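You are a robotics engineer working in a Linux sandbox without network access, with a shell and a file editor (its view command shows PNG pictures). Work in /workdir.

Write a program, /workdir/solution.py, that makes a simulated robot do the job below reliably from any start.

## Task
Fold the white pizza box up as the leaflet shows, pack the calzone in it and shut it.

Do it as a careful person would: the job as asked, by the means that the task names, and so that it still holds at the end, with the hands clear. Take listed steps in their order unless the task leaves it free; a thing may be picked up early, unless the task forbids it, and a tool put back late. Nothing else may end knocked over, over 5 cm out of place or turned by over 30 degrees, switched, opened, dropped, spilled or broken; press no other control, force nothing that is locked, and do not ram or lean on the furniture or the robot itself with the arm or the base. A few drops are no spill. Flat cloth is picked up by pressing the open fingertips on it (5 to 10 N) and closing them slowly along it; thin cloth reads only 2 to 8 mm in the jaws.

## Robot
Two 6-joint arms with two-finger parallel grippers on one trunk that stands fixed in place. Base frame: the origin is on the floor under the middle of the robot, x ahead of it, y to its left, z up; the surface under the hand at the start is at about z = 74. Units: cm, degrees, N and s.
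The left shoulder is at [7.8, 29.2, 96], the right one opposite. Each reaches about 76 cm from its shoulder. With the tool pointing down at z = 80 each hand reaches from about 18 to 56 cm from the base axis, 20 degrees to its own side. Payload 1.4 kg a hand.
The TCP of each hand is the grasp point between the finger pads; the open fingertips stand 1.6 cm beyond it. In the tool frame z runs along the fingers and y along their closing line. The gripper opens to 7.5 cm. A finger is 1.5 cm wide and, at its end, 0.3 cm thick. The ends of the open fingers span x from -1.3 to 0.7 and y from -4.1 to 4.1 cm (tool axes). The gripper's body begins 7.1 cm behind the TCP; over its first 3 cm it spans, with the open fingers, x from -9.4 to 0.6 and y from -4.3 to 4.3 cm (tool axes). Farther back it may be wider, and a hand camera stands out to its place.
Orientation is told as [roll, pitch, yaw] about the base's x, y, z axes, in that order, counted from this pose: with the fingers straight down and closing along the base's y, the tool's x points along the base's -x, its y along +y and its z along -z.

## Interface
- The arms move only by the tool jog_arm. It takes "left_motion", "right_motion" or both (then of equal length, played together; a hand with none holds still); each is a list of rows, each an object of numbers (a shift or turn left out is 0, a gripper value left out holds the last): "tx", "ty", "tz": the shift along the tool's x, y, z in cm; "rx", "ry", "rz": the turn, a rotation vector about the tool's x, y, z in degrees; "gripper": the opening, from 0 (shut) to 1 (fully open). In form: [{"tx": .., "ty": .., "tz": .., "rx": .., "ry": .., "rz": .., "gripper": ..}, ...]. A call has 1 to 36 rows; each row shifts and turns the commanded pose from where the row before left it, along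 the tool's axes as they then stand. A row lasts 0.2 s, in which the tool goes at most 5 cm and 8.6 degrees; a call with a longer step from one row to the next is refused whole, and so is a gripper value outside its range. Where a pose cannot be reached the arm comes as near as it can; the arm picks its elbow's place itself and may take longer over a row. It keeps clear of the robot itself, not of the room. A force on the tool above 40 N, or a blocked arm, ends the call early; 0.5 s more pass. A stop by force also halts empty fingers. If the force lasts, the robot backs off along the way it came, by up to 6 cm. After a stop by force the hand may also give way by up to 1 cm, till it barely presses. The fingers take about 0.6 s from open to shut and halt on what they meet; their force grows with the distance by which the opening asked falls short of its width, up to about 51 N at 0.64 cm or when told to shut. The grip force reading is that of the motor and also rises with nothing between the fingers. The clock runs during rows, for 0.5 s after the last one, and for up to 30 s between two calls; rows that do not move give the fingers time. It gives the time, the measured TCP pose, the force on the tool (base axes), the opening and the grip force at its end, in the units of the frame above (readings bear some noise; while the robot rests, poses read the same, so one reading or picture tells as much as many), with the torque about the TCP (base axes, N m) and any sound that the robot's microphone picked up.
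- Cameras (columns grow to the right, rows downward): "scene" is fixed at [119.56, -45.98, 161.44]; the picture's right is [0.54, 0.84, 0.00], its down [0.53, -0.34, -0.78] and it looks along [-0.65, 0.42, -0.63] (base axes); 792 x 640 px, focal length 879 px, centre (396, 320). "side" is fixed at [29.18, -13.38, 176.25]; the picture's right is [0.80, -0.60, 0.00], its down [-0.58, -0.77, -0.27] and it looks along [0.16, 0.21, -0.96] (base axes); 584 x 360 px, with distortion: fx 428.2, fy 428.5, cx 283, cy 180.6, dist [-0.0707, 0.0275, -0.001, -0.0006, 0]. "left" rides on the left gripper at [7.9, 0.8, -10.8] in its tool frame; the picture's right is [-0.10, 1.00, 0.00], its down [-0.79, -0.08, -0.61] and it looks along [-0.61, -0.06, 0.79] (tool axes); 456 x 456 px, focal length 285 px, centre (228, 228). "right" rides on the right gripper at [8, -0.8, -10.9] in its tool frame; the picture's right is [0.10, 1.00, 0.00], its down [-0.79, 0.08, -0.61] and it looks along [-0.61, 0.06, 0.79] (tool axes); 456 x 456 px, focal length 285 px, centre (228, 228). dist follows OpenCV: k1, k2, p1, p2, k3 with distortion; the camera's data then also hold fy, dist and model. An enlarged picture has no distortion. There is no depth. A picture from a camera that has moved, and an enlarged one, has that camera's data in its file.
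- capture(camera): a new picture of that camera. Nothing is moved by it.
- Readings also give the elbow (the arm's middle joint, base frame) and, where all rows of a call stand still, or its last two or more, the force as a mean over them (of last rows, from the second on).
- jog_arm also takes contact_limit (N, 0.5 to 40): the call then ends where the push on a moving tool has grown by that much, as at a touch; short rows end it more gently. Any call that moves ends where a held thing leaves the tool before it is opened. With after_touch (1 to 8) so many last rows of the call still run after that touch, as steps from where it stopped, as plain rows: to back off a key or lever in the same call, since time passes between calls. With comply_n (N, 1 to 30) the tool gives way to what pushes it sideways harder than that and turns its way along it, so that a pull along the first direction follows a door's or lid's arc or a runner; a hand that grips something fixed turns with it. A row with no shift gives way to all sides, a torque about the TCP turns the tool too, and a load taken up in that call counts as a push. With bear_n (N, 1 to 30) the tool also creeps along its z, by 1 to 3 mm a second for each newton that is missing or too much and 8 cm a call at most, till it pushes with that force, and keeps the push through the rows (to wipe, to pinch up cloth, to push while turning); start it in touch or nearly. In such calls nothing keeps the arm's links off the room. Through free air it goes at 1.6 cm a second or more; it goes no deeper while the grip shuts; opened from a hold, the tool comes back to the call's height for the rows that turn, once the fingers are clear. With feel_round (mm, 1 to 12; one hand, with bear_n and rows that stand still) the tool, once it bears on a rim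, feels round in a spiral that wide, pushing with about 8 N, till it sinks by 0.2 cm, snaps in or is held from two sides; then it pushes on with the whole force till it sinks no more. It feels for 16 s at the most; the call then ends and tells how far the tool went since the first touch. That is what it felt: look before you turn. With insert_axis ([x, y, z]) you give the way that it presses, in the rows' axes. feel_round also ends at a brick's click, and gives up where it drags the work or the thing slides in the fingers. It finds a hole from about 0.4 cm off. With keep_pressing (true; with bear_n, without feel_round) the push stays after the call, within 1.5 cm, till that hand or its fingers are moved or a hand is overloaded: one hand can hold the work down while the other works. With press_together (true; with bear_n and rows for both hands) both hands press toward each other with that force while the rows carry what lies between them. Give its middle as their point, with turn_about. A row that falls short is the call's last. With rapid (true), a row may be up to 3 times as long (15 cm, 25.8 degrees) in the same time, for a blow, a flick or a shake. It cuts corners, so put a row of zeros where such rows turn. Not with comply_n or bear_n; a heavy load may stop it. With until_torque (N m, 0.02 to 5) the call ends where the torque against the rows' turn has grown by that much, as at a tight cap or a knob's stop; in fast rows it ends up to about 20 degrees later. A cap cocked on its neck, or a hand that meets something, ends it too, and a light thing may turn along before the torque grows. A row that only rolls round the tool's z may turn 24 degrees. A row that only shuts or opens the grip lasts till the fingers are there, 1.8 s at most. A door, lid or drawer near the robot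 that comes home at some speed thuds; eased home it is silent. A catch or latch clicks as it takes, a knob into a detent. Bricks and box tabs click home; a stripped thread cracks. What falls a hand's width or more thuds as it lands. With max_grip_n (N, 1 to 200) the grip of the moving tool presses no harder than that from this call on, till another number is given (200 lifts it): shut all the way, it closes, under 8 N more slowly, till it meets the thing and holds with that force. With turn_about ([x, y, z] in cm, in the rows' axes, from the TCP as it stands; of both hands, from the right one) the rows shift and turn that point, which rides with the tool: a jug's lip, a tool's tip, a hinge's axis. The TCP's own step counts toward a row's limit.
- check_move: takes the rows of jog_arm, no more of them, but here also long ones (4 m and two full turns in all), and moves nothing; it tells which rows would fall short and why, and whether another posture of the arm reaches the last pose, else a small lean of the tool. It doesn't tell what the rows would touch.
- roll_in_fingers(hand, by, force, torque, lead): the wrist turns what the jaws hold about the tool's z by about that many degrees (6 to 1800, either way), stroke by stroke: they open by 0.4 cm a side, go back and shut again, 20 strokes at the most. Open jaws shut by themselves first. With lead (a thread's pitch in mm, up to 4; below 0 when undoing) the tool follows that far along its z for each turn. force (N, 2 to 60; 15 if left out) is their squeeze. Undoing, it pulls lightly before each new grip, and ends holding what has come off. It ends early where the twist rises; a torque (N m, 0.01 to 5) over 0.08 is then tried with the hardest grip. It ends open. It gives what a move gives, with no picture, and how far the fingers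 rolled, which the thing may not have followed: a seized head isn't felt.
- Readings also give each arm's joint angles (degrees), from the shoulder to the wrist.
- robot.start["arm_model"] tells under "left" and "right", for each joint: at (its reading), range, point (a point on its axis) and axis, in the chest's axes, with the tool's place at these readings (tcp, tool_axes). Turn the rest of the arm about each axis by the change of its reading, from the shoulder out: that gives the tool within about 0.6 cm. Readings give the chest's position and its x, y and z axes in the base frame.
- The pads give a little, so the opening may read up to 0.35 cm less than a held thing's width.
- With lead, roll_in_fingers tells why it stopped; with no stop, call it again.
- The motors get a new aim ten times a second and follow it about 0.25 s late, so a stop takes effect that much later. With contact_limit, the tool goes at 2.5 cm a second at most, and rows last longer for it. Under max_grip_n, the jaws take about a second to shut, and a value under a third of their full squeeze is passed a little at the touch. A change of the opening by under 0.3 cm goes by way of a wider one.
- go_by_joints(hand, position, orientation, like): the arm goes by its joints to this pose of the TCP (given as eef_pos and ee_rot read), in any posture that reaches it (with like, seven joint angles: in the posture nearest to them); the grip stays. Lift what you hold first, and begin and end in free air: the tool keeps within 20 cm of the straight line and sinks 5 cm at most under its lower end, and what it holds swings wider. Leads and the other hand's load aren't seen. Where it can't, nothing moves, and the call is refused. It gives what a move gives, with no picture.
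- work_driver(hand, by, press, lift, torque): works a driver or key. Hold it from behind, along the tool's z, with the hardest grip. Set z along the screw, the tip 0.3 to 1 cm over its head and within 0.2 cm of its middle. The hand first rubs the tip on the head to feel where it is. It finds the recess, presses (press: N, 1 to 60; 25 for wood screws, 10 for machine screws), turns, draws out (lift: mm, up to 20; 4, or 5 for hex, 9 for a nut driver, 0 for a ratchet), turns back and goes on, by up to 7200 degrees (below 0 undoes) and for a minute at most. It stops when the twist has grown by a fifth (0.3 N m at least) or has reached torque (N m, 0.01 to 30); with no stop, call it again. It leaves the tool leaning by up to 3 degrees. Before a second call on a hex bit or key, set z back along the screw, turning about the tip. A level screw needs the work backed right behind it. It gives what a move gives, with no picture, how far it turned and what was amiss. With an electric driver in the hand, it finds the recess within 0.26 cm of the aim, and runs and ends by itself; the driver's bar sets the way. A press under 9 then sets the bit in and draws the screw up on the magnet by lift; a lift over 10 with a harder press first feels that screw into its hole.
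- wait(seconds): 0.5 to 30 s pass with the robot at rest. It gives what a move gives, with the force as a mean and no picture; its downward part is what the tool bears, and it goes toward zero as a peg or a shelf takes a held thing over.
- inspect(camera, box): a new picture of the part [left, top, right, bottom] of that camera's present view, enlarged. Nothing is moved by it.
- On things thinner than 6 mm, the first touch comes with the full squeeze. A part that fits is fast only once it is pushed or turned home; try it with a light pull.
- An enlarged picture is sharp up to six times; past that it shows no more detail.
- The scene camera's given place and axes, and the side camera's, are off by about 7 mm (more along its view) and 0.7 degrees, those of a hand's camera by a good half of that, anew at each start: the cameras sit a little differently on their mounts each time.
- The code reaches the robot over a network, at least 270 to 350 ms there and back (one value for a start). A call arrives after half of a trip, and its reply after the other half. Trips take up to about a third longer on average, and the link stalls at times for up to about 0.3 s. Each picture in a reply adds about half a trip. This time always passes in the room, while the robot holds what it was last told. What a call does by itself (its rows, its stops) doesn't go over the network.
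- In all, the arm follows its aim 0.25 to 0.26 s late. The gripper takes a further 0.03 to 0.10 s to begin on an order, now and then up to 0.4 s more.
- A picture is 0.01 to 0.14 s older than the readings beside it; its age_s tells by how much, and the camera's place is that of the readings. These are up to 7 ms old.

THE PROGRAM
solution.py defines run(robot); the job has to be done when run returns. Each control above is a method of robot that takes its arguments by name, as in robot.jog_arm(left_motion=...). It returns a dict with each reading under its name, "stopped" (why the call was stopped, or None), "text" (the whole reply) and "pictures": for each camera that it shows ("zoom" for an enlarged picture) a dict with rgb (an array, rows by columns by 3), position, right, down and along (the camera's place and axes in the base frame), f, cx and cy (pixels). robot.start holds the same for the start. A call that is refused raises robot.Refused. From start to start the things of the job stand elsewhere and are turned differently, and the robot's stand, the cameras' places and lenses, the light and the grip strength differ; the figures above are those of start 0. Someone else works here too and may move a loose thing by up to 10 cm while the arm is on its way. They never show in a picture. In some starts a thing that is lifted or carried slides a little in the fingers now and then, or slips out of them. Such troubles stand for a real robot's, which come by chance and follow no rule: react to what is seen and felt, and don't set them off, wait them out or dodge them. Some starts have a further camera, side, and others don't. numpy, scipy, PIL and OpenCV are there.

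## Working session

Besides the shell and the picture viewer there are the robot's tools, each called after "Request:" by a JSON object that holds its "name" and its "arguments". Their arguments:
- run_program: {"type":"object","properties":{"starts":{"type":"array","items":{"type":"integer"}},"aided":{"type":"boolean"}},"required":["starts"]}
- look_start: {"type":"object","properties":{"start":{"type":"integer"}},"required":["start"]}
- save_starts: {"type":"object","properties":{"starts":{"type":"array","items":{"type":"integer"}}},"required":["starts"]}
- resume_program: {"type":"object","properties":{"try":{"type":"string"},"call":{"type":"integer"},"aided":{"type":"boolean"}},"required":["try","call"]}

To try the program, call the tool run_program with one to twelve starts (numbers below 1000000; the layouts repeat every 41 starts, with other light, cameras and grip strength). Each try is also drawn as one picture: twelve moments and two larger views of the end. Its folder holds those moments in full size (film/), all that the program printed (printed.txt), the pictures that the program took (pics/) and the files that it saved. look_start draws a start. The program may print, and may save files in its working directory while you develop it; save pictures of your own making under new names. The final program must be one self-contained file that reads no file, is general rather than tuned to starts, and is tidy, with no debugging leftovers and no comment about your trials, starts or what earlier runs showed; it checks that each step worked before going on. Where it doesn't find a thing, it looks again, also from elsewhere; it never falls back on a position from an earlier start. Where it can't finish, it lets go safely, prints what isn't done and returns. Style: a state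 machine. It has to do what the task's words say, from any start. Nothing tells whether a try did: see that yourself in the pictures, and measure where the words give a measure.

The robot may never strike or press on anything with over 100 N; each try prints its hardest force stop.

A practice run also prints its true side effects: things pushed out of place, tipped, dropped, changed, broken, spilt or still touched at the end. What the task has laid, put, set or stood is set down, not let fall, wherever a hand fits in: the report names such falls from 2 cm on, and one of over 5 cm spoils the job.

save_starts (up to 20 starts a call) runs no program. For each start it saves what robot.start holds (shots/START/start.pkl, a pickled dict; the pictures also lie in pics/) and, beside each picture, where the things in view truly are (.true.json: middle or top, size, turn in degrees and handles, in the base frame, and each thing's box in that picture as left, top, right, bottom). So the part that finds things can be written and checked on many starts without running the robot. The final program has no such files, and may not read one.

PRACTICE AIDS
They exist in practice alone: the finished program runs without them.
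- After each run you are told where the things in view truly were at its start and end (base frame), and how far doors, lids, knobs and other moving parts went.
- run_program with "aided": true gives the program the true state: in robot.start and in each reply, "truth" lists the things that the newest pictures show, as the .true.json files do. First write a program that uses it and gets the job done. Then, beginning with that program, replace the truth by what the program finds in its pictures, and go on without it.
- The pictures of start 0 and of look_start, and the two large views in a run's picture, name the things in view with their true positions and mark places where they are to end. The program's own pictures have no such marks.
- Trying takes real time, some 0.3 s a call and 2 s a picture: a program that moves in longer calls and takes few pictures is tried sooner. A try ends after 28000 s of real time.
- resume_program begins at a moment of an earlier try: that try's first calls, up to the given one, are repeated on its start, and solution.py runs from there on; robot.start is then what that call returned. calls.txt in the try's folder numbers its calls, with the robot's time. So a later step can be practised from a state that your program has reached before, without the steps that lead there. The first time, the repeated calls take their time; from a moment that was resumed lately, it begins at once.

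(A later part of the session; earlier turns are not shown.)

```bash
cd /workdir && cat src/i_eyes.py; sed -n 1,110p src/h_see.py
```

```text
# ---------------------------------------------------------------- fitting the box and the cameras to the pictures

# How far off things may be: a camera's mount (degrees and cm), an arm's stand and its joints, and a single picture.
FIXED_DOUBT = np.repeat([0.7, 0.9], 3)
HAND_DOUBT = np.array([0.3, 0.3, 0.5, 0.35, 0.25, 0.45, 0.12, 0.3, 0.2, 0.12, 0.15, 0.08, 0.15, 0.25, 0.15, 2.5, 1.6, 2.3])
HAND_SLACK, FIXED_SLACK = np.repeat([0.3, 0.1], 3), np.repeat([0.1, 0.07], 3)
# What of a hand covers its own camera's picture, and which of an arm's balls make up one solid part.
PALM_ROW = 0.7
FINGER_CORNERS = np.array([(0.9, -0.25, 0.3), (0.9, 0.6, 0.3), (0.9, 2.5, -7.0), (0.9, 2.5, -9), (-0.9, -0.25, 0.3),
                           (-7, -0.25, -7.5)])
ARM_PARTS = [np.r_[:5], np.r_[5:10], np.r_[10:15], np.r_[14:16, 19:22], np.r_[16:19], np.r_[21:27], np.r_[27:32]]
TOGETHER = {'front wall': ['front wall', 'inner wall'], 'back wall': ['back wall', 'lid']}
# A fit of the box: the panels that the pictures leave in doubt, and the share of its edges that they show.
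Fit = namedtuple('Fit', 'box unsure share')


def spins(axes, points):
    """Twists for a turn of one degree about each of these lines."""
    return np.radians(np.concatenate([axes, np.cross(points, axes)], -1))


def freedoms(axes, point):
    """Twists for turns about three axes through a point, and for shifts along them."""
    return np.r_[spins(axes.T, point), np.c_[np.zeros((3, 3)), axes.T]]


def numbers_of(box):
    return np.r_[box.middle[:2], box.yaw, [box.angles[name] for name in NAMES[1:]]]


def box_from(numbers):
    return Box(numbers[:2], numbers[2], dict(zip(NAMES[1:], numbers[3:].tolist())))


def firm_of(loose):
    """The panels that do not move with these creases."""
    return [name for name in NAMES if not any(name in carried_by(other) for other in loose)]


class Eyes:
    """The cameras, and what has been learnt about their errors and those of the arms that carry them."""

    def __init__(self, hands):
        self.hands, self.arms, start = hands, hands.arms, hands.robot.start
        self.fixed = {name: View(name, picture) for name, picture in start['pictures'].items() if name not in HANDS}
        self.errors = {**{name: np.zeros(6) for name in self.fixed}, **{hand: np.zeros(18) for hand in HANDS}}
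        self.mounts = {}
        for hand, arm in self.arms.items():
            position, axes = View(hand, start['pictures'][hand]).given
            tip, tool_axes = arm.pose(arm.angles(start[f'{hand}_joint angles']))
            self.mounts[hand] = (position - tip) @ tool_axes, tool_axes.T @ axes

    def mounted(self, hand, tip, axes):
        """The place and the axes of a hand's camera."""
        (offset, mount), errors = self.mounts[hand], self.errors[hand]
        return tip + apply(axes, offset + errors[3:6]), axes @ from_vector(errors[:3]) @ mount

    def place(self, view):
        errors = self.errors[view.camera]
        if view.camera in HANDS:
            arm = self.arms[view.camera]
            points, lines, tip, axes = arm.chain(view.read + arm.error(view.read))
            position, turned = self.mounted(view.camera, tip, axes)
            stand, joints = freedoms(np.eye(3), arm.pivot), spins(lines, points)
            view.twists = np.r_[freedoms(axes, position), stand, joints[:3], joints[3:] + WRIST_COUPLING @ stand]
            view.pivot = points[4]
        else:
            position, turned = view.given[0] + errors[3:], from_vector(errors[:3]) @ view.given[1]
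            view.twists = freedoms(np.eye(3), position)
            view.pivot = position + turned[:, 2] * (TABLE - position[2]) / turned[2, 2]
        spin = from_vector(view.slack[:3])
        view.position, view.axes = view.pivot + spin @ (position - view.pivot) + view.slack[3:], spin @ turned

    def take(self, camera, blocks=(), points=None):
        """A new picture; of a fixed camera, the part round these points."""
        robot, hands = self.hands.robot, self.hands
        if camera in HANDS:
            picture = hands.note(robot.capture(camera=camera))['pictures'][camera]
        else:
            whole = self.fixed[camera]
            size = np.array(whole.rgb.shape[1::-1])
            pixels = np.array([(0, 0), size]) if points is None else whole.project(points).clip(0, size)
            half = size * np.clip((np.ptp(pixels, axis=0) / size).max() / 2 + 0.02, 0.1, 0.5)
            middle = np.clip((pixels.min(0) + pixels.max(0)) / 2, half, size - half)
            part = np.r_[middle - half, middle + half].round().astype(int).tolist()
            picture = hands.note(robot.inspect(camera=camera, box=part))['pictures']['zoom']
        return self.view_of(camera, picture, blocks)

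    def view_of(self, camera, picture, blocks):
        """A picture that has just been taken, without the parts that the robot and these blocks cover."""
        view = View(camera, picture, self.hands.read(camera) if camera in HANDS else None)
        self.place(view)
        for hand, arm in self.arms.items():
            q, gap = self.hands.joints(hand), self.hands.opening(hand)
            if hand == camera:
                tip, axes = arm.pose(q)
                view.hidden[int(len(view.hidden) * PALM_ROW):] = 1
                for side in (1, -1):
                    view.hide(tip + ((FINGER_CORNERS + Y * gap / 2) * [1, side, 1]) @ axes.T)
            else:
                balls = arm.balls(q, gap)
                for part in ARM_PARTS:
                    view.hide_balls(balls[part], RADII[part])
        view.hide_blocks([BEAM, MAST, *blocks])
        return view

    def solve(self, views, box, expected, doubt, scale, learn=False):
        """The box that best fits the views' matches and what is expected, and how far off it may still be."""
        cameras = list(self.errors) if learn else []
        doubts = [doubt] + [HAND_DOUBT if name in HANDS else FIXED_DOUBT for name in cameras]
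        doubts += [HAND_SLACK if view.camera in HANDS else FIXED_SLACK for view in views]
        ends = np.cumsum([len(part) for part in doubts])
        columns = [slice(end - len(part), end) for end, part in zip(ends, doubts)]
        doubts = np.concatenate(doubts)
        for width_now in scale * np.array([4, 2, 1, 1]):
            now = np.concatenate([numbers_of(box) - numbers_of(expected)] + [self.errors[name] for name in cameras]
                                 + [view.slack for view in views])
            normal, pull = np.diag(doubts ** -2.0), -now / doubts ** 2
            axes, shifts = frames_of(box)
            creases = [box.crease(name) for name in NAMES[1:]]
            twists = np.r_[freedoms(np.eye(3), box.middle)[[3, 4, 2]],
                           [spins(np.cross(out, fold), hinge) for hinge, out, fold in creases]]
            for view, own in zip(views, columns[1 + len(cameras):]):
                panels, flat, planes, weights = view.matches
                points, planes = shifts[panels] + apply(axes[panels], flat), planes @ view.axes.T
                misses, lines = dot(planes, points - view.position), np.c_[np.cross(points, planes), planes]
                slopes = np.zeros((len(misses), len(doubts)))
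                slopes[:, columns[0]] = lines @ twists.T * np.c_[np.ones((len(misses), 3)), CARRIES[panels]]
                slopes[:, own] = -lines @ freedoms(np.eye(3), view.pivot).T
                if learn:
                    slopes[:, columns[1 + cameras.index(view.camera)]] = -lines @ view.twists.T
                noise = 0.1 + 1.2 * np.linalg.norm(points - view.position, axis=-1) / view.f
                weights = weights / noise ** 2 / (1 + (misses / width_now) ** 2) ** 2
                normal += slopes.T @ (slopes * weights[:, None])
                pull -= slopes.T @ (weights * misses)
            now = now + np.linalg.solve(normal, pull)
            box = box_from(numbers_of(expected) + now[columns[0]])
            for name, part in zip(cameras, columns[1:]):
                self.errors[name] = now[part]
            for hand, arm in self.arms.items():
                arm.adopt(self.errors[hand][6:])
            for view, own in zip(views, columns[1 + len(cameras):]):
                view.slack = now[own]
                self.place(view)
        return box, np.sqrt(np.diag(np.linalg.inv(normal)))[columns[0]]

    def agreement(self, views, box, names=NAMES):
        """For each panel, how many edge points should show, and how many do."""
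        due, shown = np.zeros((2, len(NAMES)))
        for view in views:
            edges = edges_of(box, view.position, names)
            support = view.support(edges, 0.15)
            weights = edges.weights * np.isfinite(support)
            due += np.bincount(edges.panels, weights, len(NAMES))
            shown += np.bincount(edges.panels, weights * np.nan_to_num(support), len(NAMES))
        return due, shown

    def refine(self, views, box, expected, doubt, reaches, names=NAMES, learn=False):
        for reach in reaches:
            for view in views:
                view.match(box, reach, names)
            box, left = self.solve(views, box, expected, doubt, reach / 2, learn)
        return box, left

    @staticmethod
    def scan(views, box, name, expected, unknown=()):
        """The box with a crease at the angle that the pictures bear out best; some creases are tried together."""
        if name == 'front wall':
            trials = [front_folded(box, wall, slope - wall) for wall in range(0, 75, 6) for slope in range(0, 230, 7)
                      if -4 < slope - wall < 100 + wall] + [box.folded(LATCHED)]
        elif name == 'back wall':
            trials = [box.folded({name: wall, 'lid': slope - wall}) for wall in range(0, 95, 11)
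                      for slope in range(0, 185, 4) if -10 < slope - wall < min(100, wall + 30)]
        else:
            trials = [box.folded({name: angle}) for angle in np.arange(-49, 137, 3.5)]

        names, reach, usual = (firm_of(unknown), 0.3, 0.7) if name in TOGETHER else (carried_by(name), 0.2, 0.4)

        def merit(trial):
            score = -2 * np.log1p((numbers_of(trial) - numbers_of(expected))[3:] ** 2 / 20 ** 2).sum()
            for view in views:
                edges = edges_of(trial, view.position, names)
                score += np.nansum(edges.weights * (view.support(edges, reach) - usual))
            return score + 12 * (trial is box)

        return max(trials + [box] * (name in TOGETHER), key=merit)

    def borne_out(self, views, box, name):
        """Whether the pictures show a panel, with those that hang on it, where this box has them."""
        due, shown = self.agreement(views, box, carried_by(name))
        return shown.sum() > max(6, 0.45 * due.sum())

    def locate(self, views, expected, loose=(), start=None, shift=0.6):
        """Fit the box, which may have shifted a little, and whose loose creases may be far from what is expected."""
        doubt = np.r_[shift, shift, 3 * shift, [0.7] * (len(NAMES) - 1)]
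        self.relax(views)
        box, _ = self.refine(views, start or expected, start or expected, doubt, (2 * shift, shift, 0.3), firm_of(loose))
        placed, scanned = Box(box.middle, box.yaw, expected.angles), []
        doubt[3:] = [0.3 if name in expected.settled else 1.0 if abs(expected.angles[name]) < 3 else 2.5
                     for name in NAMES[1:]]
        found = loose
        for k, name in enumerate(loose):
            box = self.scan(views, box, name, expected, loose[k + 1:])
        for _ in range(2):
            scanned += [crease for name in found for crease in TOGETHER.get(name, [name])]
            doubt[3:][np.isin(NAMES[1:], scanned)] = 25
            placed = placed.folded({'wall top': box.angles['wall top']})
            box, left = self.refine(views, box, placed, doubt, (0.4, 0.25))
            due, shown = self.agreement(views, box)
            share, count, found = shown.sum() / (due.sum() + 5), shown.sum(), []
            for name, d, s in zip(NAMES, due, shown):
                if d > 12 and s < 0.3 * d and share > 0.4 and name not in (*scanned, *box.settled, 'base', 'wall top'):
                    trial = self.scan(views, box, name, expected)
                    if self.borne_out(views, trial, name):
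                        box, found = trial, found + [name]
            if not found:
                break
        unsure = [name for k, name in enumerate(NAMES[1:]) if name in scanned and not (name in FRONT and box.latched)
                  and (left[k + 3] > 2.2 + 2 * (name in FRONT) or not self.borne_out(views, box, name))]
        if share < 0.5 or count < 20 or left[:2].max() > 0.25:
            unsure = ['base']
        return Fit(box.folded(LATCHED) if box.latched else box, unsure, share)

    def search(self, views, expected, loose):
        """Fit the box, which may be a good way from where it is expected."""
        fits = []
        for view in views:
            edges = edges_of(expected, view.position, firm_of(loose))
            shape = Shape((edges.points - expected.middle)[::3] @ expected.axes, edges.across[::3] @ expected.axes)
            place, score = hunt([view], [view.channel(WHITE, 1.5)], shape, numbers_of(expected)[:3], (14, 14, 35), 1)
            if score > 0.03:
                fits.append(self.locate(views, expected, loose, Box(place, place[2], expected.angles)))
        best = max(fits, key=lambda fit: fit.share, default=Fit(expected, ['base'], 0))
        return self.locate(views, expected, loose, best.box)

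    def align(self, views, new, box):
        """Learn the errors of the cameras and the arms from pictures of the flat blank, some of which are new."""
        doubt = np.r_[5, 5, 10, [0.4] * (len(NAMES) - 1)]
        for view in new:
            place, _ = hunt([view], [view.channel(WHITE, 1.5)], shape_of(box), numbers_of(box)[:3], (4, 4, 8))
            view.match(Box(place, place[2]), 1.0)
        flat = Box(box.middle, box.yaw)
        for reach in (1.2, 0.7, 0.4, 0.2):
            box, _ = self.solve(views, box, flat, doubt, reach / 2, True)
            for view in views if reach < 0.3 else new:
                view.match(box, reach)
        return self.solve(views, box, flat, doubt, 0.1, True)[0]

    def shows(self, view, box):
        due, shown = self.agreement([view], box)
        return shown.sum() > 0.6 * due.sum() + 10

    def find_blank(self, views):
        """Find the flat blank anywhere, either way round, and learn first errors of the cameras from it."""
        place, _ = hunt(views, [view.channel(WHITE, 1.5) for view in views], shape_of(Box((0, 0), 0)),
                        np.array([42, 10, 0]), (30, 36, 180), 1.8)
        box = Box(place, place[2])
        for box in (box, Box(box.at(0, 16), box.yaw + 180)):
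            self.errors = {name: errors * 0 for name, errors in self.errors.items()}
            self.relax(views)
            box = self.align(views, views, box)
            due, shown = self.agreement(views, box)
            if shown.sum() > 0.65 * due.sum() + 40:
                return box
        return None

    def relax(self, views):
        """Put the views' cameras where the errors that have been learnt say."""
        for hand, arm in self.arms.items():
            arm.adopt(self.errors[hand][6:])
        for view in views:
            view.slack = np.zeros(6)
            self.place(view)


def find_leaflet(views):
    place, score = hunt(views, [view.channel(WHITE, 1.5) for view in views], LEAFLET_SHAPE, np.array([55, 20, -90]), (36, 60, 90))
    return place if score > 0.15 else None


def find_board(views, near=(58, -5), span=30):
    place, score = hunt(views, [view.channel(DARK, 1.5) for view in views], BOARD_SHAPE, np.r_[near[:2], 0], (span, span, 90))
    return place if score > 0.2 else None


def find_calzone(views, near, span):
    place, score = hunt(views, [view.channel(ORANGE, 1.0) for view in views], CALZONE_SHAPE, np.r_[near[:2], 0], (span, span, 90))
    return place if score > 0.25 else None


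def fit_calzone(views, place, height):
    """The place at which the calzone, lying this far above the table, best fits the views, and how well."""
    images, fits = [view.channel(ORANGE, 1.0) for view in views], []
    for found in (place, place + [0, 0, 180]):
        for _ in range(2):
            found, score = hunt(views, images, silhouettes(CALZONE_SOLID + Z * height, found, views), found, (0.9, 0.9, 7), 0.12, 0.35)
        fits.append((found, score))
    return max(fits, key=lambda fit: fit[1])


def find_edge(views, box, facing):
    """The table's near edge, which runs roughly across this bearing: the way in from it, and its distance from the base.

    Laid on the table's plane, all pictures have a step there, with calm wood on one side and a jumble on the other.
    """
    grid = box.middle + np.moveaxis(np.mgrid[-46:8:0.25, -50:50:0.5, :1], 0, -1)[:, :, 0] @ turn(Z, facing).T
    colours = np.array([[view.sample(view.channel(colour, 1.0), view.project(grid)) for colour in (X, Z)] for view in views])
    steps = np.minimum(np.linalg.norm(colours[:, :, 2:] - colours[:, :, :-2], axis=1), 0.3)
    counts = np.isfinite(steps).sum(0)
    steps, points = (np.nansum(steps, 0) / (counts + 1))[counts > 1], grid[1:-1][counts > 1]
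    best = (0.04, None)
    for inward in level(facing + np.arange(-27, 27, 0.5)):
        lines = np.int32(np.round((points @ inward + 150) / 0.25))
        profile = np.bincount(lines, steps) / (np.bincount(lines) + 12)
        scores = np.correlate(profile, np.r_[[0.5 / 20] * 20, 0.25, 0.5, 0.25, 0, [-1.5 / 19] * 19], 'same')
        best = max(best, (scores.max(), (inward, scores.argmax() * 0.25 - 150)), key=lambda found: found[0])
    return best[1]


# ---------------------------------------------------------------- pictures

NAMES = list(PANELS)
PARENTS = np.array([NAMES.index(panel.parent or 'base') for panel in PANELS.values()])
OUTS = np.array([panel.out for panel in PANELS.values()])
CARRIES = np.array([[other in carried_by(name) for name in NAMES[1:]] for other in NAMES])
CORNERS = np.array(list(itertools.product((-1, 1), repeat=3)))
RING = level(np.arange(0, 360, 45))
# Points on a thing's outline and the directions that lead out of it there, in its own frame.
Shape = namedtuple('Shape', 'points outs')
# Edges of the box as a camera has them: panel, place, direction along and across, and how much each counts.
Edges = namedtuple('Edges', 'panels points along across weights')


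def dot(a, b):
    return (a * b).sum(-1)


def rim_of(corners, spacing):
    """Points round a flat outline."""
    corners = np.asarray(corners, float)
    points, outs = [], []
    normal = unit(np.cross(corners, np.roll(corners, -1, 0)).sum(0))
    for a, b in zip(corners, np.roll(corners, -1, 0)):
        count = int(np.linalg.norm(b - a) / spacing)
        points += [a + (b - a) * (k + 0.5) / count for k in range(count)]
        outs += [unit(np.cross(b - a, normal))] * count
    return Shape(np.array(points), np.array(outs))


def fences():
    """For each panel, lines (a, b, c) with a u + b v + c < 0 all over it."""
    lines = np.tile([0, 0, -1.0], (len(PANELS), 8, 1))
    for fence, panel in zip(lines, PANELS.values()):
        hull = cv2.convexHull(np.float32(panel.outline[:, :2]))[:, 0]
        outs = unit(np.roll(hull, -1, 0) - hull)[:, ::-1] * [1, -1]
        fence[:len(hull)] = np.c_[outs, -dot(outs, hull)]
    return lines


FENCES = fences()


def within(points):
    """Whether points[panel, k] of the flat blank lie on that panel."""
    return (points[..., :2] @ inverse(FENCES[..., :2]) + FENCES[:, None, :, 2]).max(-1) < 0


def blank_edges():
    """Points along the cut edges and the creases: their panels, places and ways out, and which lie on a crease."""
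    parts = []
    for k, panel in enumerate(PANELS.values()):
        points, outs = rim_of(panel.outline, 0.7)
        beyond = within(np.tile(points + outs * 0.3, (len(PANELS), 1, 1)))
        kept = ~beyond[PARENTS == k].any(0)
        parts.append((np.full(kept.sum(), k), points[kept], outs[kept], beyond[PARENTS[k]][kept]))
    return [np.concatenate(part) for part in zip(*parts)]


EDGE_PANELS, EDGE_POINTS, EDGE_OUTS, ON_CREASE = blank_edges()


def frames_of(box):
    return [np.array(part) for part in zip(*map(box.frame, NAMES))]


def edges_of(box, eye, names=NAMES):
    """The edges of some panels at which the picture from this place should turn from white to something darker."""
    axes, shifts = frames_of(box)
    chosen = np.isin(EDGE_PANELS, [NAMES.index(name) for name in names])
    k, crease = EDGE_PANELS[chosen], ON_CREASE[chosen]
    points, out, normal = shifts[k] + apply(axes[k], EDGE_POINTS[chosen]), apply(axes[k], EDGE_OUTS[chosen]), axes[k, :, 2]
    sight, along = unit(eye - points), np.cross(normal, out)
    across = np.cross(along, sight)
    weights = np.linalg.norm(across, axis=-1)
    across = unit(across) * np.sign(dot(across, out))[:, None]
    face = normal * np.sign(dot(normal, sight))[:, None]
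    points = points + np.where(crease[:, None], across, face) * CARD / 2
    local_eye, local = ((place - shifts[:, None]) @ axes for place in (eye, points + across * 0.25))
    share = local_eye[..., 2] / (local_eye[..., 2] - local[..., 2] + 1e-9)
    hit = within(local_eye + (local - local_eye) * share[..., None]) & (share > 0)
    ahead = (1 - share) * np.linalg.norm(eye - points, axis=-1) > 0.5
    hit[k, np.arange(len(k))] = False
    hidden, on_card = (hit & ahead).any(0), (hit & ~ahead).any(0)
    ridge = dot(apply(axes[PARENTS[k]], OUTS[k]), across) > 0.15
    strip = ~crease & (dot(out, sight) > 0.25)
    near = ~hidden & np.where(crease, ridge & ~on_card, strip | ~on_card) & (strip | (dot(face, sight) > 0.15))
    far = ~hidden & strip & on_card & (dot(out, sight) > 0.6)
    return Edges(*(np.concatenate([a[near], b[far]]) for a, b in (
        (k, k), (points, points - face * CARD), (along, along), (across, -across), (weights, weights))))


class View:
    """A picture, and where its camera stood."""

    def __init__(self, camera, picture, read=None):
        self.camera, self.read, self.rgb = camera, read, picture['rgb']
        self.f, self.centre = picture['f'], np.array([picture['cx'], picture['cy']]) - 0.5
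        self.given = np.array(picture['position'], float), np.array([picture[k] for k in ('right', 'down', 'along')]).T
        self.position, self.axes = self.given
        self.hidden = np.zeros(self.rgb.shape[:2], np.uint8)
        self.slack, self.matches, self.pivot, self.twists = np.zeros(6), None, None, None

    def project(self, points):
        local = (points - self.position) @ self.axes
        return local[..., :2] / np.maximum(local[..., 2:], 0.01) * self.f + self.centre

    def hide(self, points):
```

```bash
cd /workdir && sed -n 110,250p src/h_see.py; cat src/d_hands.py; cat t60.py; cat t62.py; cat mock.py | head -60
```

```text
    def hide(self, points):
        """Leave out the part of the picture that these points span."""
        points = points[(points - self.position) @ self.axes[:, 2] > 1.5]
        if len(points) > 2:
            cv2.fillConvexPoly(self.hidden, cv2.convexHull(np.int32(self.project(points).clip(-9999, 9999))), 1)

    def hide_balls(self, middles, radii):
        sights = unit(middles - self.position)
        rings = RING @ inverse(tool(sights, self.axes[:, 1]))
        self.hide((middles[:, None] + rings * radii[:, None, None] * 1.1).reshape(-1, 3))

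    def hide_blocks(self, blocks):
        for block in blocks:
            corners = block.middle + (CORNERS * (block.half + 0.5)) @ block.axes.T
            self.hide(np.linspace(corners[:, None], corners, 12).reshape(-1, 3))

    def without(self, outlines, blocks=()):
        """The same view, with more of it left out."""
        view = copy(self)
        view.hidden = self.hidden.copy()
        view.hide_blocks(blocks)
        for outline in outlines:
            view.hide(outline)
        return view

    def channel(self, weights=None, blur=0.7):
        """The blue in the picture, or a mix of its colours' logarithms; nan where it is hidden."""
        rgb = np.float32(self.rgb)
        image = cv2.GaussianBlur(rgb[..., 2] if weights is None else np.log(rgb + 6) @ np.float32(weights), (0, 0), blur)
        image[self.hidden > 0] = np.nan
        return image

    @cached_property
    def blue(self):
        return self.channel()

    @staticmethod
    def sample(image, pixels):
        flat = np.float32(pixels).reshape(-1, 2).clip(-9, 9999)
        maps = np.resize(flat, (len(flat) // 1024 + 1, 1024, 2))
        values = cv2.remap(image, maps, None, cv2.INTER_LINEAR, borderMode=cv2.BORDER_CONSTANT, borderValue=np.nan)
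        return values.ravel()[:len(flat)].reshape(pixels.shape[:-1])

    def drops(self, edges, reach):
        """By what share the picture darkens across edges, pixel by pixel up to reach cm off them, and how far off."""
        pixel = np.linalg.norm(edges.points - self.position, axis=-1) / self.f
        here = self.project(edges.points)
        way = self.project(edges.points + edges.across * pixel[:, None]) - here
        stretch = np.linalg.norm(way, axis=-1) + 1e-9
        count = int(np.clip(reach / np.median(np.r_[pixel / stretch, 1]), 1, 60)) + 1
        steps = np.arange(-count - 1.5, count + 2)
        blue = self.sample(self.blue, here[:, None] + (way / stretch[:, None])[:, None] * steps[:, None])
        drops = (blue[:, :-3] - blue[:, 3:]) / (np.maximum(blue[:, :-3], blue[:, 1:-2]) + 8)
        return drops, (pixel / stretch)[:, None] * (steps[:-3] + 1.5), blue[:, :-3] - blue[:, 3:]

    def support(self, edges, reach):
        """For each edge point, from 0 to 1, how clearly the picture has it; nan where it can't be seen."""
        drops, offsets, _ = self.drops(edges, reach)
        clear = np.clip((np.nan_to_num(drops) - 0.08) / 0.17, 0, 1) * np.exp(-0.5 * (offsets / (reach + np.abs(offsets).max(1, keepdims=True) * 0.2)) ** 2)
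        return np.where(np.isnan(drops[:, drops.shape[1] // 2]), np.nan, clear.max(1, initial=0))

    def match(self, box, reach, names=NAMES):
        """Find the box's edges near where they should be, each as a plane through the camera."""
        edges = edges_of(box, self.position, names)
        drops, offsets, steps = self.drops(edges, reach)
        seen = ~np.isnan(drops[:, drops.shape[1] // 2])
        drops, steps = np.nan_to_num(drops), np.nan_to_num(steps)
        peaks = (steps[:, 1:-1] >= steps[:, :-2]) & (steps[:, 1:-1] >= steps[:, 2:])
        merit = np.minimum(drops[:, 1:-1], 0.35) * peaks * np.exp(-0.5 * (offsets[:, 1:-1] / reach) ** 2)
        rows, best = np.arange(len(drops)), merit.argmax(1) + 1
        before, at, after = (steps[rows, best + k] for k in (-1, 0, 1))
        offset = offsets[rows, best] + (offsets[:, 1] - offsets[:, 0]) * np.clip(
            0.5 * (before - after) / np.minimum(before - 2 * at + after, -1e-6), -0.5, 0.5)
        found = seen & (merit.max(1) > 0.07) & (drops[rows, best] > 0.14) & (before > 0) & (after > 0)
        planes = unit(np.cross(edges.along, edges.points + edges.across * offset[:, None] - self.position))
        axes, shifts = frames_of(box)
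        flat = apply(inverse(axes[edges.panels]), edges.points - shifts[edges.panels])
        self.matches = edges.panels[found], flat[found], planes[found] @ self.axes, edges.weights[found]


WHITE, DARK, ORANGE = (-1, 0, 1), (-0.8, 0, 0), (0.8, 0, -0.6)


def hunt(views, images, shape, middle, spans, finest=0.5, closest=0.6):
    """The place (x, y, yaw) near middle at which the images are highest inside a shape and lowest round it.

    The shape is the same for all views, or holds one outline for each.
    """
    radius = np.linalg.norm(shape.points[..., :2], axis=-1).max()
    step = np.array([3.6, 3.6, min(np.degrees(3.6 / radius) * 1.5, 15)])
    step /= 4 if max(spans[:2]) < 2 else 1
    counts = np.ceil(np.divide(spans, step)).astype(int)
    places = middle + np.stack(np.meshgrid(*(np.arange(-n, n + 1) for n in counts)), -1).reshape(-1, 3) * step
    around = np.array(list(itertools.product(*((-1, 0, 1) if span else (0,) for span in spans))))
    while True:
        apart = max(step[0] * 0.8, closest)
        scores = np.concatenate([contrast(views, images, shape, places[k:k + 1000], apart)
                                 for k in range(0, len(places), 1000)])
        order = np.argsort(-scores)
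        if step[0] <= finest:
            return places[order[0]], scores[order[0]]
        step /= 2
        places = np.unique((places[order[:int(20 * step[0]) + 2], None] + around * step).reshape(-1, 3).round(3), axis=0)


def contrast(views, images, shape, places, apart):
    """From 0 to 1, how well a shape at each of these places stands out in the images that show it."""
    outlines = shape.points[..., None, None, :, :] + shape.outs[..., None, None, :, :] * np.array([-apart, apart])[:, None, None]
    outlines = np.float32(outlines @ inverse(turn(Z, places[:, 2]))[:, None] + (places * [1, 1, 0] + Z * TABLE)[:, None, None])
    total, count = 0, 0
    for view, image, points in zip(views, images, np.broadcast_to(outlines, (len(views), *outlines.shape[-4:]))):
        inner, outer = np.moveaxis(view.sample(image, view.project(points)), 1, 0)
        total = total + np.nan_to_num(np.clip((inner - outer) / 0.35, -1, 1))
        count = count + np.isfinite(inner - outer)
    return (total / (count + 0.3)).mean(-1)


def silhouettes(solid, place, views):
    """The outlines that a convex solid, given by points on it, has at a place in each of these views."""
    axes, points, outs = turn(Z, place[2]), [], []
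    for view in views:
        sight = unit(np.r_[place[:2], TABLE + 2] - view.position) @ axes
        ring = level(np.arange(0, 360, 12)) @ tool(sight, X).T
        outs.append(unit(ring * [0.6, 1, 1] - sight * ((ring * [0.6, 1, 1]) @ sight)[:, None]))
        points.append(solid[(outs[-1] @ solid.T).argmax(1)])
    return Shape(np.array(points), np.array(outs))


def shape_of(box, names=NAMES):
    """The edges of some panels as they show from far above."""
    box = Box((0, 0), 0, box.angles)
    edges = edges_of(box, Z * 500, names)
    return Shape(edges.points[::4] - Z * TABLE, edges.across[::4])


BOARD_SHAPE = rim_of(np.array([(10, -6, 0), (10, 6, 0), (-10, 6, 0), (-10, -6, 0)]) + Z * BOARD, 1.5)
LEAFLET_SHAPE = rim_of([(-21, -9.65, 0), (21, -9.65, 0), (21, 3.85, 26.5), (-21, 3.85, 26.5)], 3)
CALZONE_SHAPE = rim_of(level(np.arange(0, 360, 20)) * [6.2, 2.75, 0] + Z * 2.4, 0.9)
# The calzone is a half moon: a dome with a blunt side and a round one.
CALZONE_SOLID = np.array([(6.2 * cos(a) * cos(b), ((4.0 * sin(a) if a < 180 else -1.5 * abs(sin(a)) ** 0.7) - 1.4) * cos(b),
                           1.1 + sin(b) * (1.9 if b > 0 else 1.1)) for a in range(0, 360, 6) for b in range(-45, 91, 15)])


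# ---------------------------------------------------------------- moving the hands

# The point between the fingertips, the tool's axes, the opening, the force to press with and the spot that presses.
Pose = namedtuple('Pose', 'tip axes gap force spot', defaults=[FINGERTIPS])
FULL_GRIP = 200
SLIPPED = 'left the tool'


def between(a, b, share):
    axes = a.axes @ from_vector(to_vector(a.axes.T @ b.axes) * share)
    return Pose(a.tip + (b.tip - a.tip) * share, axes, b.gap, a.force + (b.force - a.force) * share, b.spot)


def tcp(tip, axes):
    return tip - TIP * axes[..., 2]


class Hands:
    """Takes the fingertips along paths in the room, allowing for the arms' errors and their give."""

    def __init__(self, robot):
        self.robot, self.reply, self.clicks = robot, robot.start, 0
        self.arms = {hand: Arm(robot.start, hand) for hand in HANDS}
        self.aim, self.goal = {}, {}
        for hand in HANDS:
            self.settle(hand, self.opening(hand))

    def note(self, reply):
        if 'left_joint angles' in reply:
            self.reply = reply
        self.clicks += sum(line.count('click') for line in reply['text'].splitlines() if line.startswith('heard'))
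        return reply

    def read(self, hand):
        return self.arms[hand].angles(self.reply[f'{hand}_joint angles'])

    def joints(self, hand):
        return self.read(hand) + self.arms[hand].error(self.read(hand))

    def pose(self, hand):
        return self.arms[hand].pose(self.joints(hand))

    def opening(self, hand):
        return self.reply[f'{hand}_grip_width']

    def shells(self, hand):
        return self.arms[hand].shells(self.joints(hand), self.opening(hand), self.goal[hand].force)

    def settle(self, hand, gap=None):
        """Take the place where a free hand has come to rest as the one that it is told to be at."""
        self.aim[hand] = self.arms[hand].pose(self.read(hand))
        self.goal[hand] = Pose(*self.pose(hand), self.goal[hand].gap if gap is None else gap, NO_FORCE)

    def wait(self, seconds):
        for part in np.diff(np.r_[np.arange(0, seconds, 30), seconds]):
            self.note(self.robot.wait(seconds=float(max(part, 0.5))))

    def play(self, paths, pace=3.0, **options):
        """Take one hand or both through lists of poses, at up to pace cm a row. Tells why they stopped short."""
        last = {hand: self.goal[hand] for hand in paths}
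        steps = {hand: [] for hand in paths}
        for poses in zip(*paths.values()):
            count = max(self.rows_for(last[hand], pose, pace) for hand, pose in zip(paths, poses))
            for hand, pose in zip(paths, poses):
                steps[hand] += [between(last[hand], pose, k / count) for k in range(1, count + 1)]
                last[hand] = pose
        rows = self.rows(steps)
        self.goal.update(last)
        for first in range(0, len(rows[next(iter(rows))]), 36):
            reply = self.note(self.robot.jog_arm(
                **{f'{hand}_motion': rows[hand][first:first + 36] for hand in rows}, **options))
            trouble = reply['stopped'] or ('out of reach' if 'out of reach' in reply['text'] else None)
            if trouble:
                for hand in paths:
                    self.settle(hand, self.opening(hand))
                return trouble
        return None

    def move(self, hand, path, pace=3.0, **options):
        trouble = self.play({hand: path}, pace, **options)
        if trouble and SLIPPED in trouble:
            trouble = self.play({hand: path[-1:]}, pace, **options)
        if trouble and SLIPPED not in trouble:
            raise Trouble(f'the {hand} hand was stopped: {trouble}')

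    def track(self, paths, most=8.0, pace=1.5, free=NO_FORCE, jam=np.inf, **options):
        """Follow paths against a load, pushing the harder (by up to most N) the more the fingertips lag.

        Along the direction free the paths' own force is kept. Gives False, at once, where a hand is held back by more
        than jam cm.
        """
        across = np.eye(3) - np.outer(free, free)
        extra, lags = dict.fromkeys(paths, NO_FORCE), {}
        for poses in zip(*paths.values()):
            for _ in range(3):
                trouble = self.play({hand: [pose._replace(force=pose.force + extra[hand])]
                                     for hand, pose in zip(paths, poses)}, pace, **options)
                if trouble and SLIPPED not in trouble:
                    raise Trouble(f'a hand was stopped: {trouble}')
                for hand, pose in zip(paths, poses):
                    lags[hand] = across @ (pose.tip - self.pose(hand)[0])
                    push = extra[hand] + 0.7 * np.linalg.solve(self.arms[hand].give(self.joints(hand)), lags[hand])
                    push = across @ push
                    extra[hand] = push * min(1, most / (np.linalg.norm(push) + 1e-9))
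                if max(map(np.linalg.norm, lags.values())) < 0.55:
                    break
            if any(np.linalg.norm(lags[hand]) > jam and lags[hand] @ pose.force > 0 for hand, pose in zip(paths, poses)):
                return False
        return True

    @staticmethod
    def rows_for(a, b, pace):
        shift = max(np.linalg.norm(b.tip - a.tip), np.linalg.norm(tcp(b.tip, b.axes) - tcp(a.tip, a.axes)))
        swing = np.linalg.norm(to_vector(a.axes.T @ b.axes))
        return int(max(shift / pace, swing / min(8, 3.5 * pace), np.linalg.norm(b.force - a.force) / 4)) + 1

    def command(self, hand, pose):
        arm = self.arms[hand]
        return Pose(*arm.pose(arm.told(arm.solve(pose.tip, pose.axes)[0], pose.force, pose.spot)), pose.gap, NO_FORCE)

    def rows(self, steps):
        rows = {hand: [] for hand in steps}
        aims = {hand: [self.command(hand, pose) for pose in poses] for hand, poses in steps.items()}
        for poses in zip(*aims.values()):
            begin = {hand: Pose(*self.aim[hand], 0, NO_FORCE) for hand in steps}
            count = max(self.rows_for(begin[hand], pose, 4.8) for hand, pose in zip(steps, poses))
            for hand, pose in zip(steps, poses):
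                for k in range(1, count + 1):
                    (tip, axes), new = self.aim[hand], between(begin[hand], pose, k / count)
                    step = np.r_[axes.T @ (tcp(new.tip, new.axes) - tcp(tip, axes)), to_vector(axes.T @ new.axes),
                                 np.clip(pose.gap / JAWS, 0, 1)]
                    rows[hand].append(dict(zip(('tx', 'ty', 'tz', 'rx', 'ry', 'rz', 'gripper'), step.round(4).tolist())))
                    self.aim[hand] = new.tip, new.axes
        return rows
from replay import *
import core
for folder in sorted(glob.glob('runs/104_*')):
    try: rs=list(records(folder+'/views.pkl'))
    except FileNotFoundError: continue
    off=offset_of(folder); errors=None
    for r in rs:
        if 'errors' not in r: continue
        T=r['taken']; cams=[t['camera'] for t in T]
        for i in range(len(T)):
            for n in (4,3):
                c=cams[i:i+n]
                if c==['scene','side','left','right'] or c==['scene','left','right']:
                    if any(t['blocks'] for t in T[i:i+n]): continue
                    e,views=load(folder,{**r,'taken':T[i:i+n]},off)
                    im=[v.channel(DARK,1.5) for v in views]
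                    p,s=hunt(views,im,BOARD_SHAPE,np.array([55,-12,0.]),(30,30,90))
                    each=[contrast([v],[m],BOARD_SHAPE,p[None],0.6)[0] for v,m in zip(views,im)]
                    print(folder[-3:],r['kind'],T[i]['pic'],p.round(1),round(float(s),2),np.round(each,2))
from replay import *
import re
rows=[]
for folder in sorted(glob.glob('runs/095_*')+glob.glob('runs/104_*')):
    tr=[l.split() for l in open(folder+'/trace.txt') if ' break_crease ' in l]; calls={int(l[0]):l[2] for l in tr}
    rs=[r for r in records(folder+'/views.pkl') if 'call' in r and r['kind'] in('aim','look')]
    st=pickle.load(open(folder+'/start.pkl','rb')); e=eyes_at(st)
    for a,b in zip(rs,rs[1:]):
        if a['kind']=='aim' and b['kind']=='look' and a['call']+1 in calls and len(b['loose'])==1 and a['true'] is not None:
            name=b['loose'][0]; hand={'l':'left','r':'right'}[calls[a['call']+1]]
            ang=lambda r:sum(box_from(r['true']).angles[n] for n in (FRONT if name=='inner wall' else [name]))
            if ang(a)>1.5: continue
            arm=e.arms[hand]; tip,ax=arm.pose(arm.angles(a['taken'][-1]['reply'][hand+'_joint angles']))
            rows.append((folder[5:8],folder[-3:],short(name)[-2:] if 'wing' in name else short(name)[-1],hand[0],round(np.degrees(np.arcsin(ax[2,0]))/10)*10,round(ang(b))))
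for run in('095','104'):
    for t in sorted({r[4] for r in rows}):
        x=[r for r in rows if r[0]==run and r[4]==t]
        if x: print(run,t,f'ok {sum(r[5]>=3 for r in x)}/{len(x)}',' '.join(f"{r[2]}{r[5]}"+'*'*(r[1]=='262') for r in x))
"""Planning-only run of the whole job on the saved layouts."""
from off import *
import sys, builtins, types
LAY=pickle.load(open('layouts.pkl','rb'))
class Fake:
    class Refused(Exception): pass
    def __init__(s,n):
        s.start=start(n); s.r={k:v for k,v in s.start.items() if k.endswith(('angles','width'))}; s.arms={h:Arm(s.start,h) for h in HANDS}; s.t=0; s.calls=0; s.hold=False
    def wait(s,seconds): s.t+=seconds; return {**s.r,'text':'','stopped':None}
    def jog_arm(s,**k):
        text=''
        for h,a in s.arms.items():
            rows=k.get(h+'_motion')
            if not rows: continue
            tip,R=a.pose(a.angles(s.r[h+'_joint angles'])); p=tcp(tip,R)
            for r in rows:
                assert np.linalg.norm([r['tx'],r['ty'],r['tz']])<=5 and np.linalg.norm([r['rx'],r['ry'],r['rz']])<=8.6
                p=p+R@[r['tx'],r['ty'],r['tz']]; R=R@from_vector([r['rx'],r['ry'],r['rz']])
            q,room=a.solve(p+TIP*R[:,2],R); full=np.zeros(7); full[JOINTS]=MIDDLE+a.signs*(q-MIDDLE)
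            s.r[h+'_joint angles']=full; s.r[h+'_grip_width']=max(rows[-1]['gripper']*JAWS,5*(k.get('max_grip_n')==5)); n=len(rows)
            if k.get('max_grip_n')==4: text='heard: click, click'
            if k.get('max_grip_n') in (25,200) and rows[-1]['gripper']==0 and s.hold: s.r[h+'_grip_width']=1.0
            s.hold=k.get('max_grip_n')==25 or (s.hold and k.get('max_grip_n')==200 and rows[-1]['gripper']==0)
            if k.get('max_grip_n')==25: s.r[h+'_grip_width']=max(s.r[h+'_grip_width'],1.0)
        s.t+=n*.2+.9; s.calls+=1
        return {**s.r,'text':text,'stopped':None}
class Mock(Job):
    def __init__(s,n):
        super().__init__(Fake(n)); lf,bd,ed,bx,cz=LAY[n]; s.log=[]
        s.leaflet=lf; s.board=np.r_[cz[:2],cz[2]]; s.edge=(ed[0],10.5 if n==19 else ed[1]+1); s.box=Box(bx,bx[2]); s.cz=Lie(np.r_[cz[:2],TABLE+BOARD],cz[2]); s.t0=time.process_time()
        s.eyes.take=lambda *a,**k:None; s.eyes.relax([])
        for h in HANDS: s.travel(h,mirrored(LOOKOUTS[0],h),0)
    def look(s,expected,loose=()):
        s.unpin(); s.box=expected
        if loose: s.log.append(''.join(w[0] for w in loose[0].split())+f':{s.cost:.0f}')
    def choose(s,k):
        r=super().choose(k); s.cost=r[0]; return r
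    def aim(s,plan,ways): return nearest_path(ways(s.box),plan.path[1],0)
    def better_place(s,rate):
        t=time.process_time(); r=super().better_place(rate); t=time.process_time()-t
        if r: d=numbers_of(r)[:3]; s.log.append(f"[{d[0]:.0f},{d[1]:.0f},{d[2]:.0f} {t:.0f}s]")
        elif t>2: s.log.append(f'[stay {t:.0f}s]')
        return r
    def carry(s,p): s.log.append('C'+p[0].hand[0]); super().carry(p)
    def slide(s,p): s.log.append('S'); super().slide(p)
    def see_board(s,*a): return True
    def drag(s,g):
        s.log.append(f'DRAG{g.round()}'); super().drag(g)
        if s.cz.foot[2]>75: s.cz=Lie(np.r_[g[:2],TABLE+BOARD],g[2])
    def locate_calzone(s): return s.cz,[]
    def see_calzone(s,*a): return s.cz
    def pick_up(s,*a):
        r=super().pick_up(*a); s.cz=Lie(s.box.at(0,0,CARD),0); s.log.append('pick'); return r
    def recover(s):
        s.fails=getattr(s,'fails',0)+1
        if s.fails>4: raise KeyboardInterrupt
        return super().recover()
if __name__=='__main__':
  for n in map(int,sys.argv[1:]):
    m=Mock(n); core.print=lambda x:m.log.append('<'+x.replace('Trouble while ','')+'>')
```

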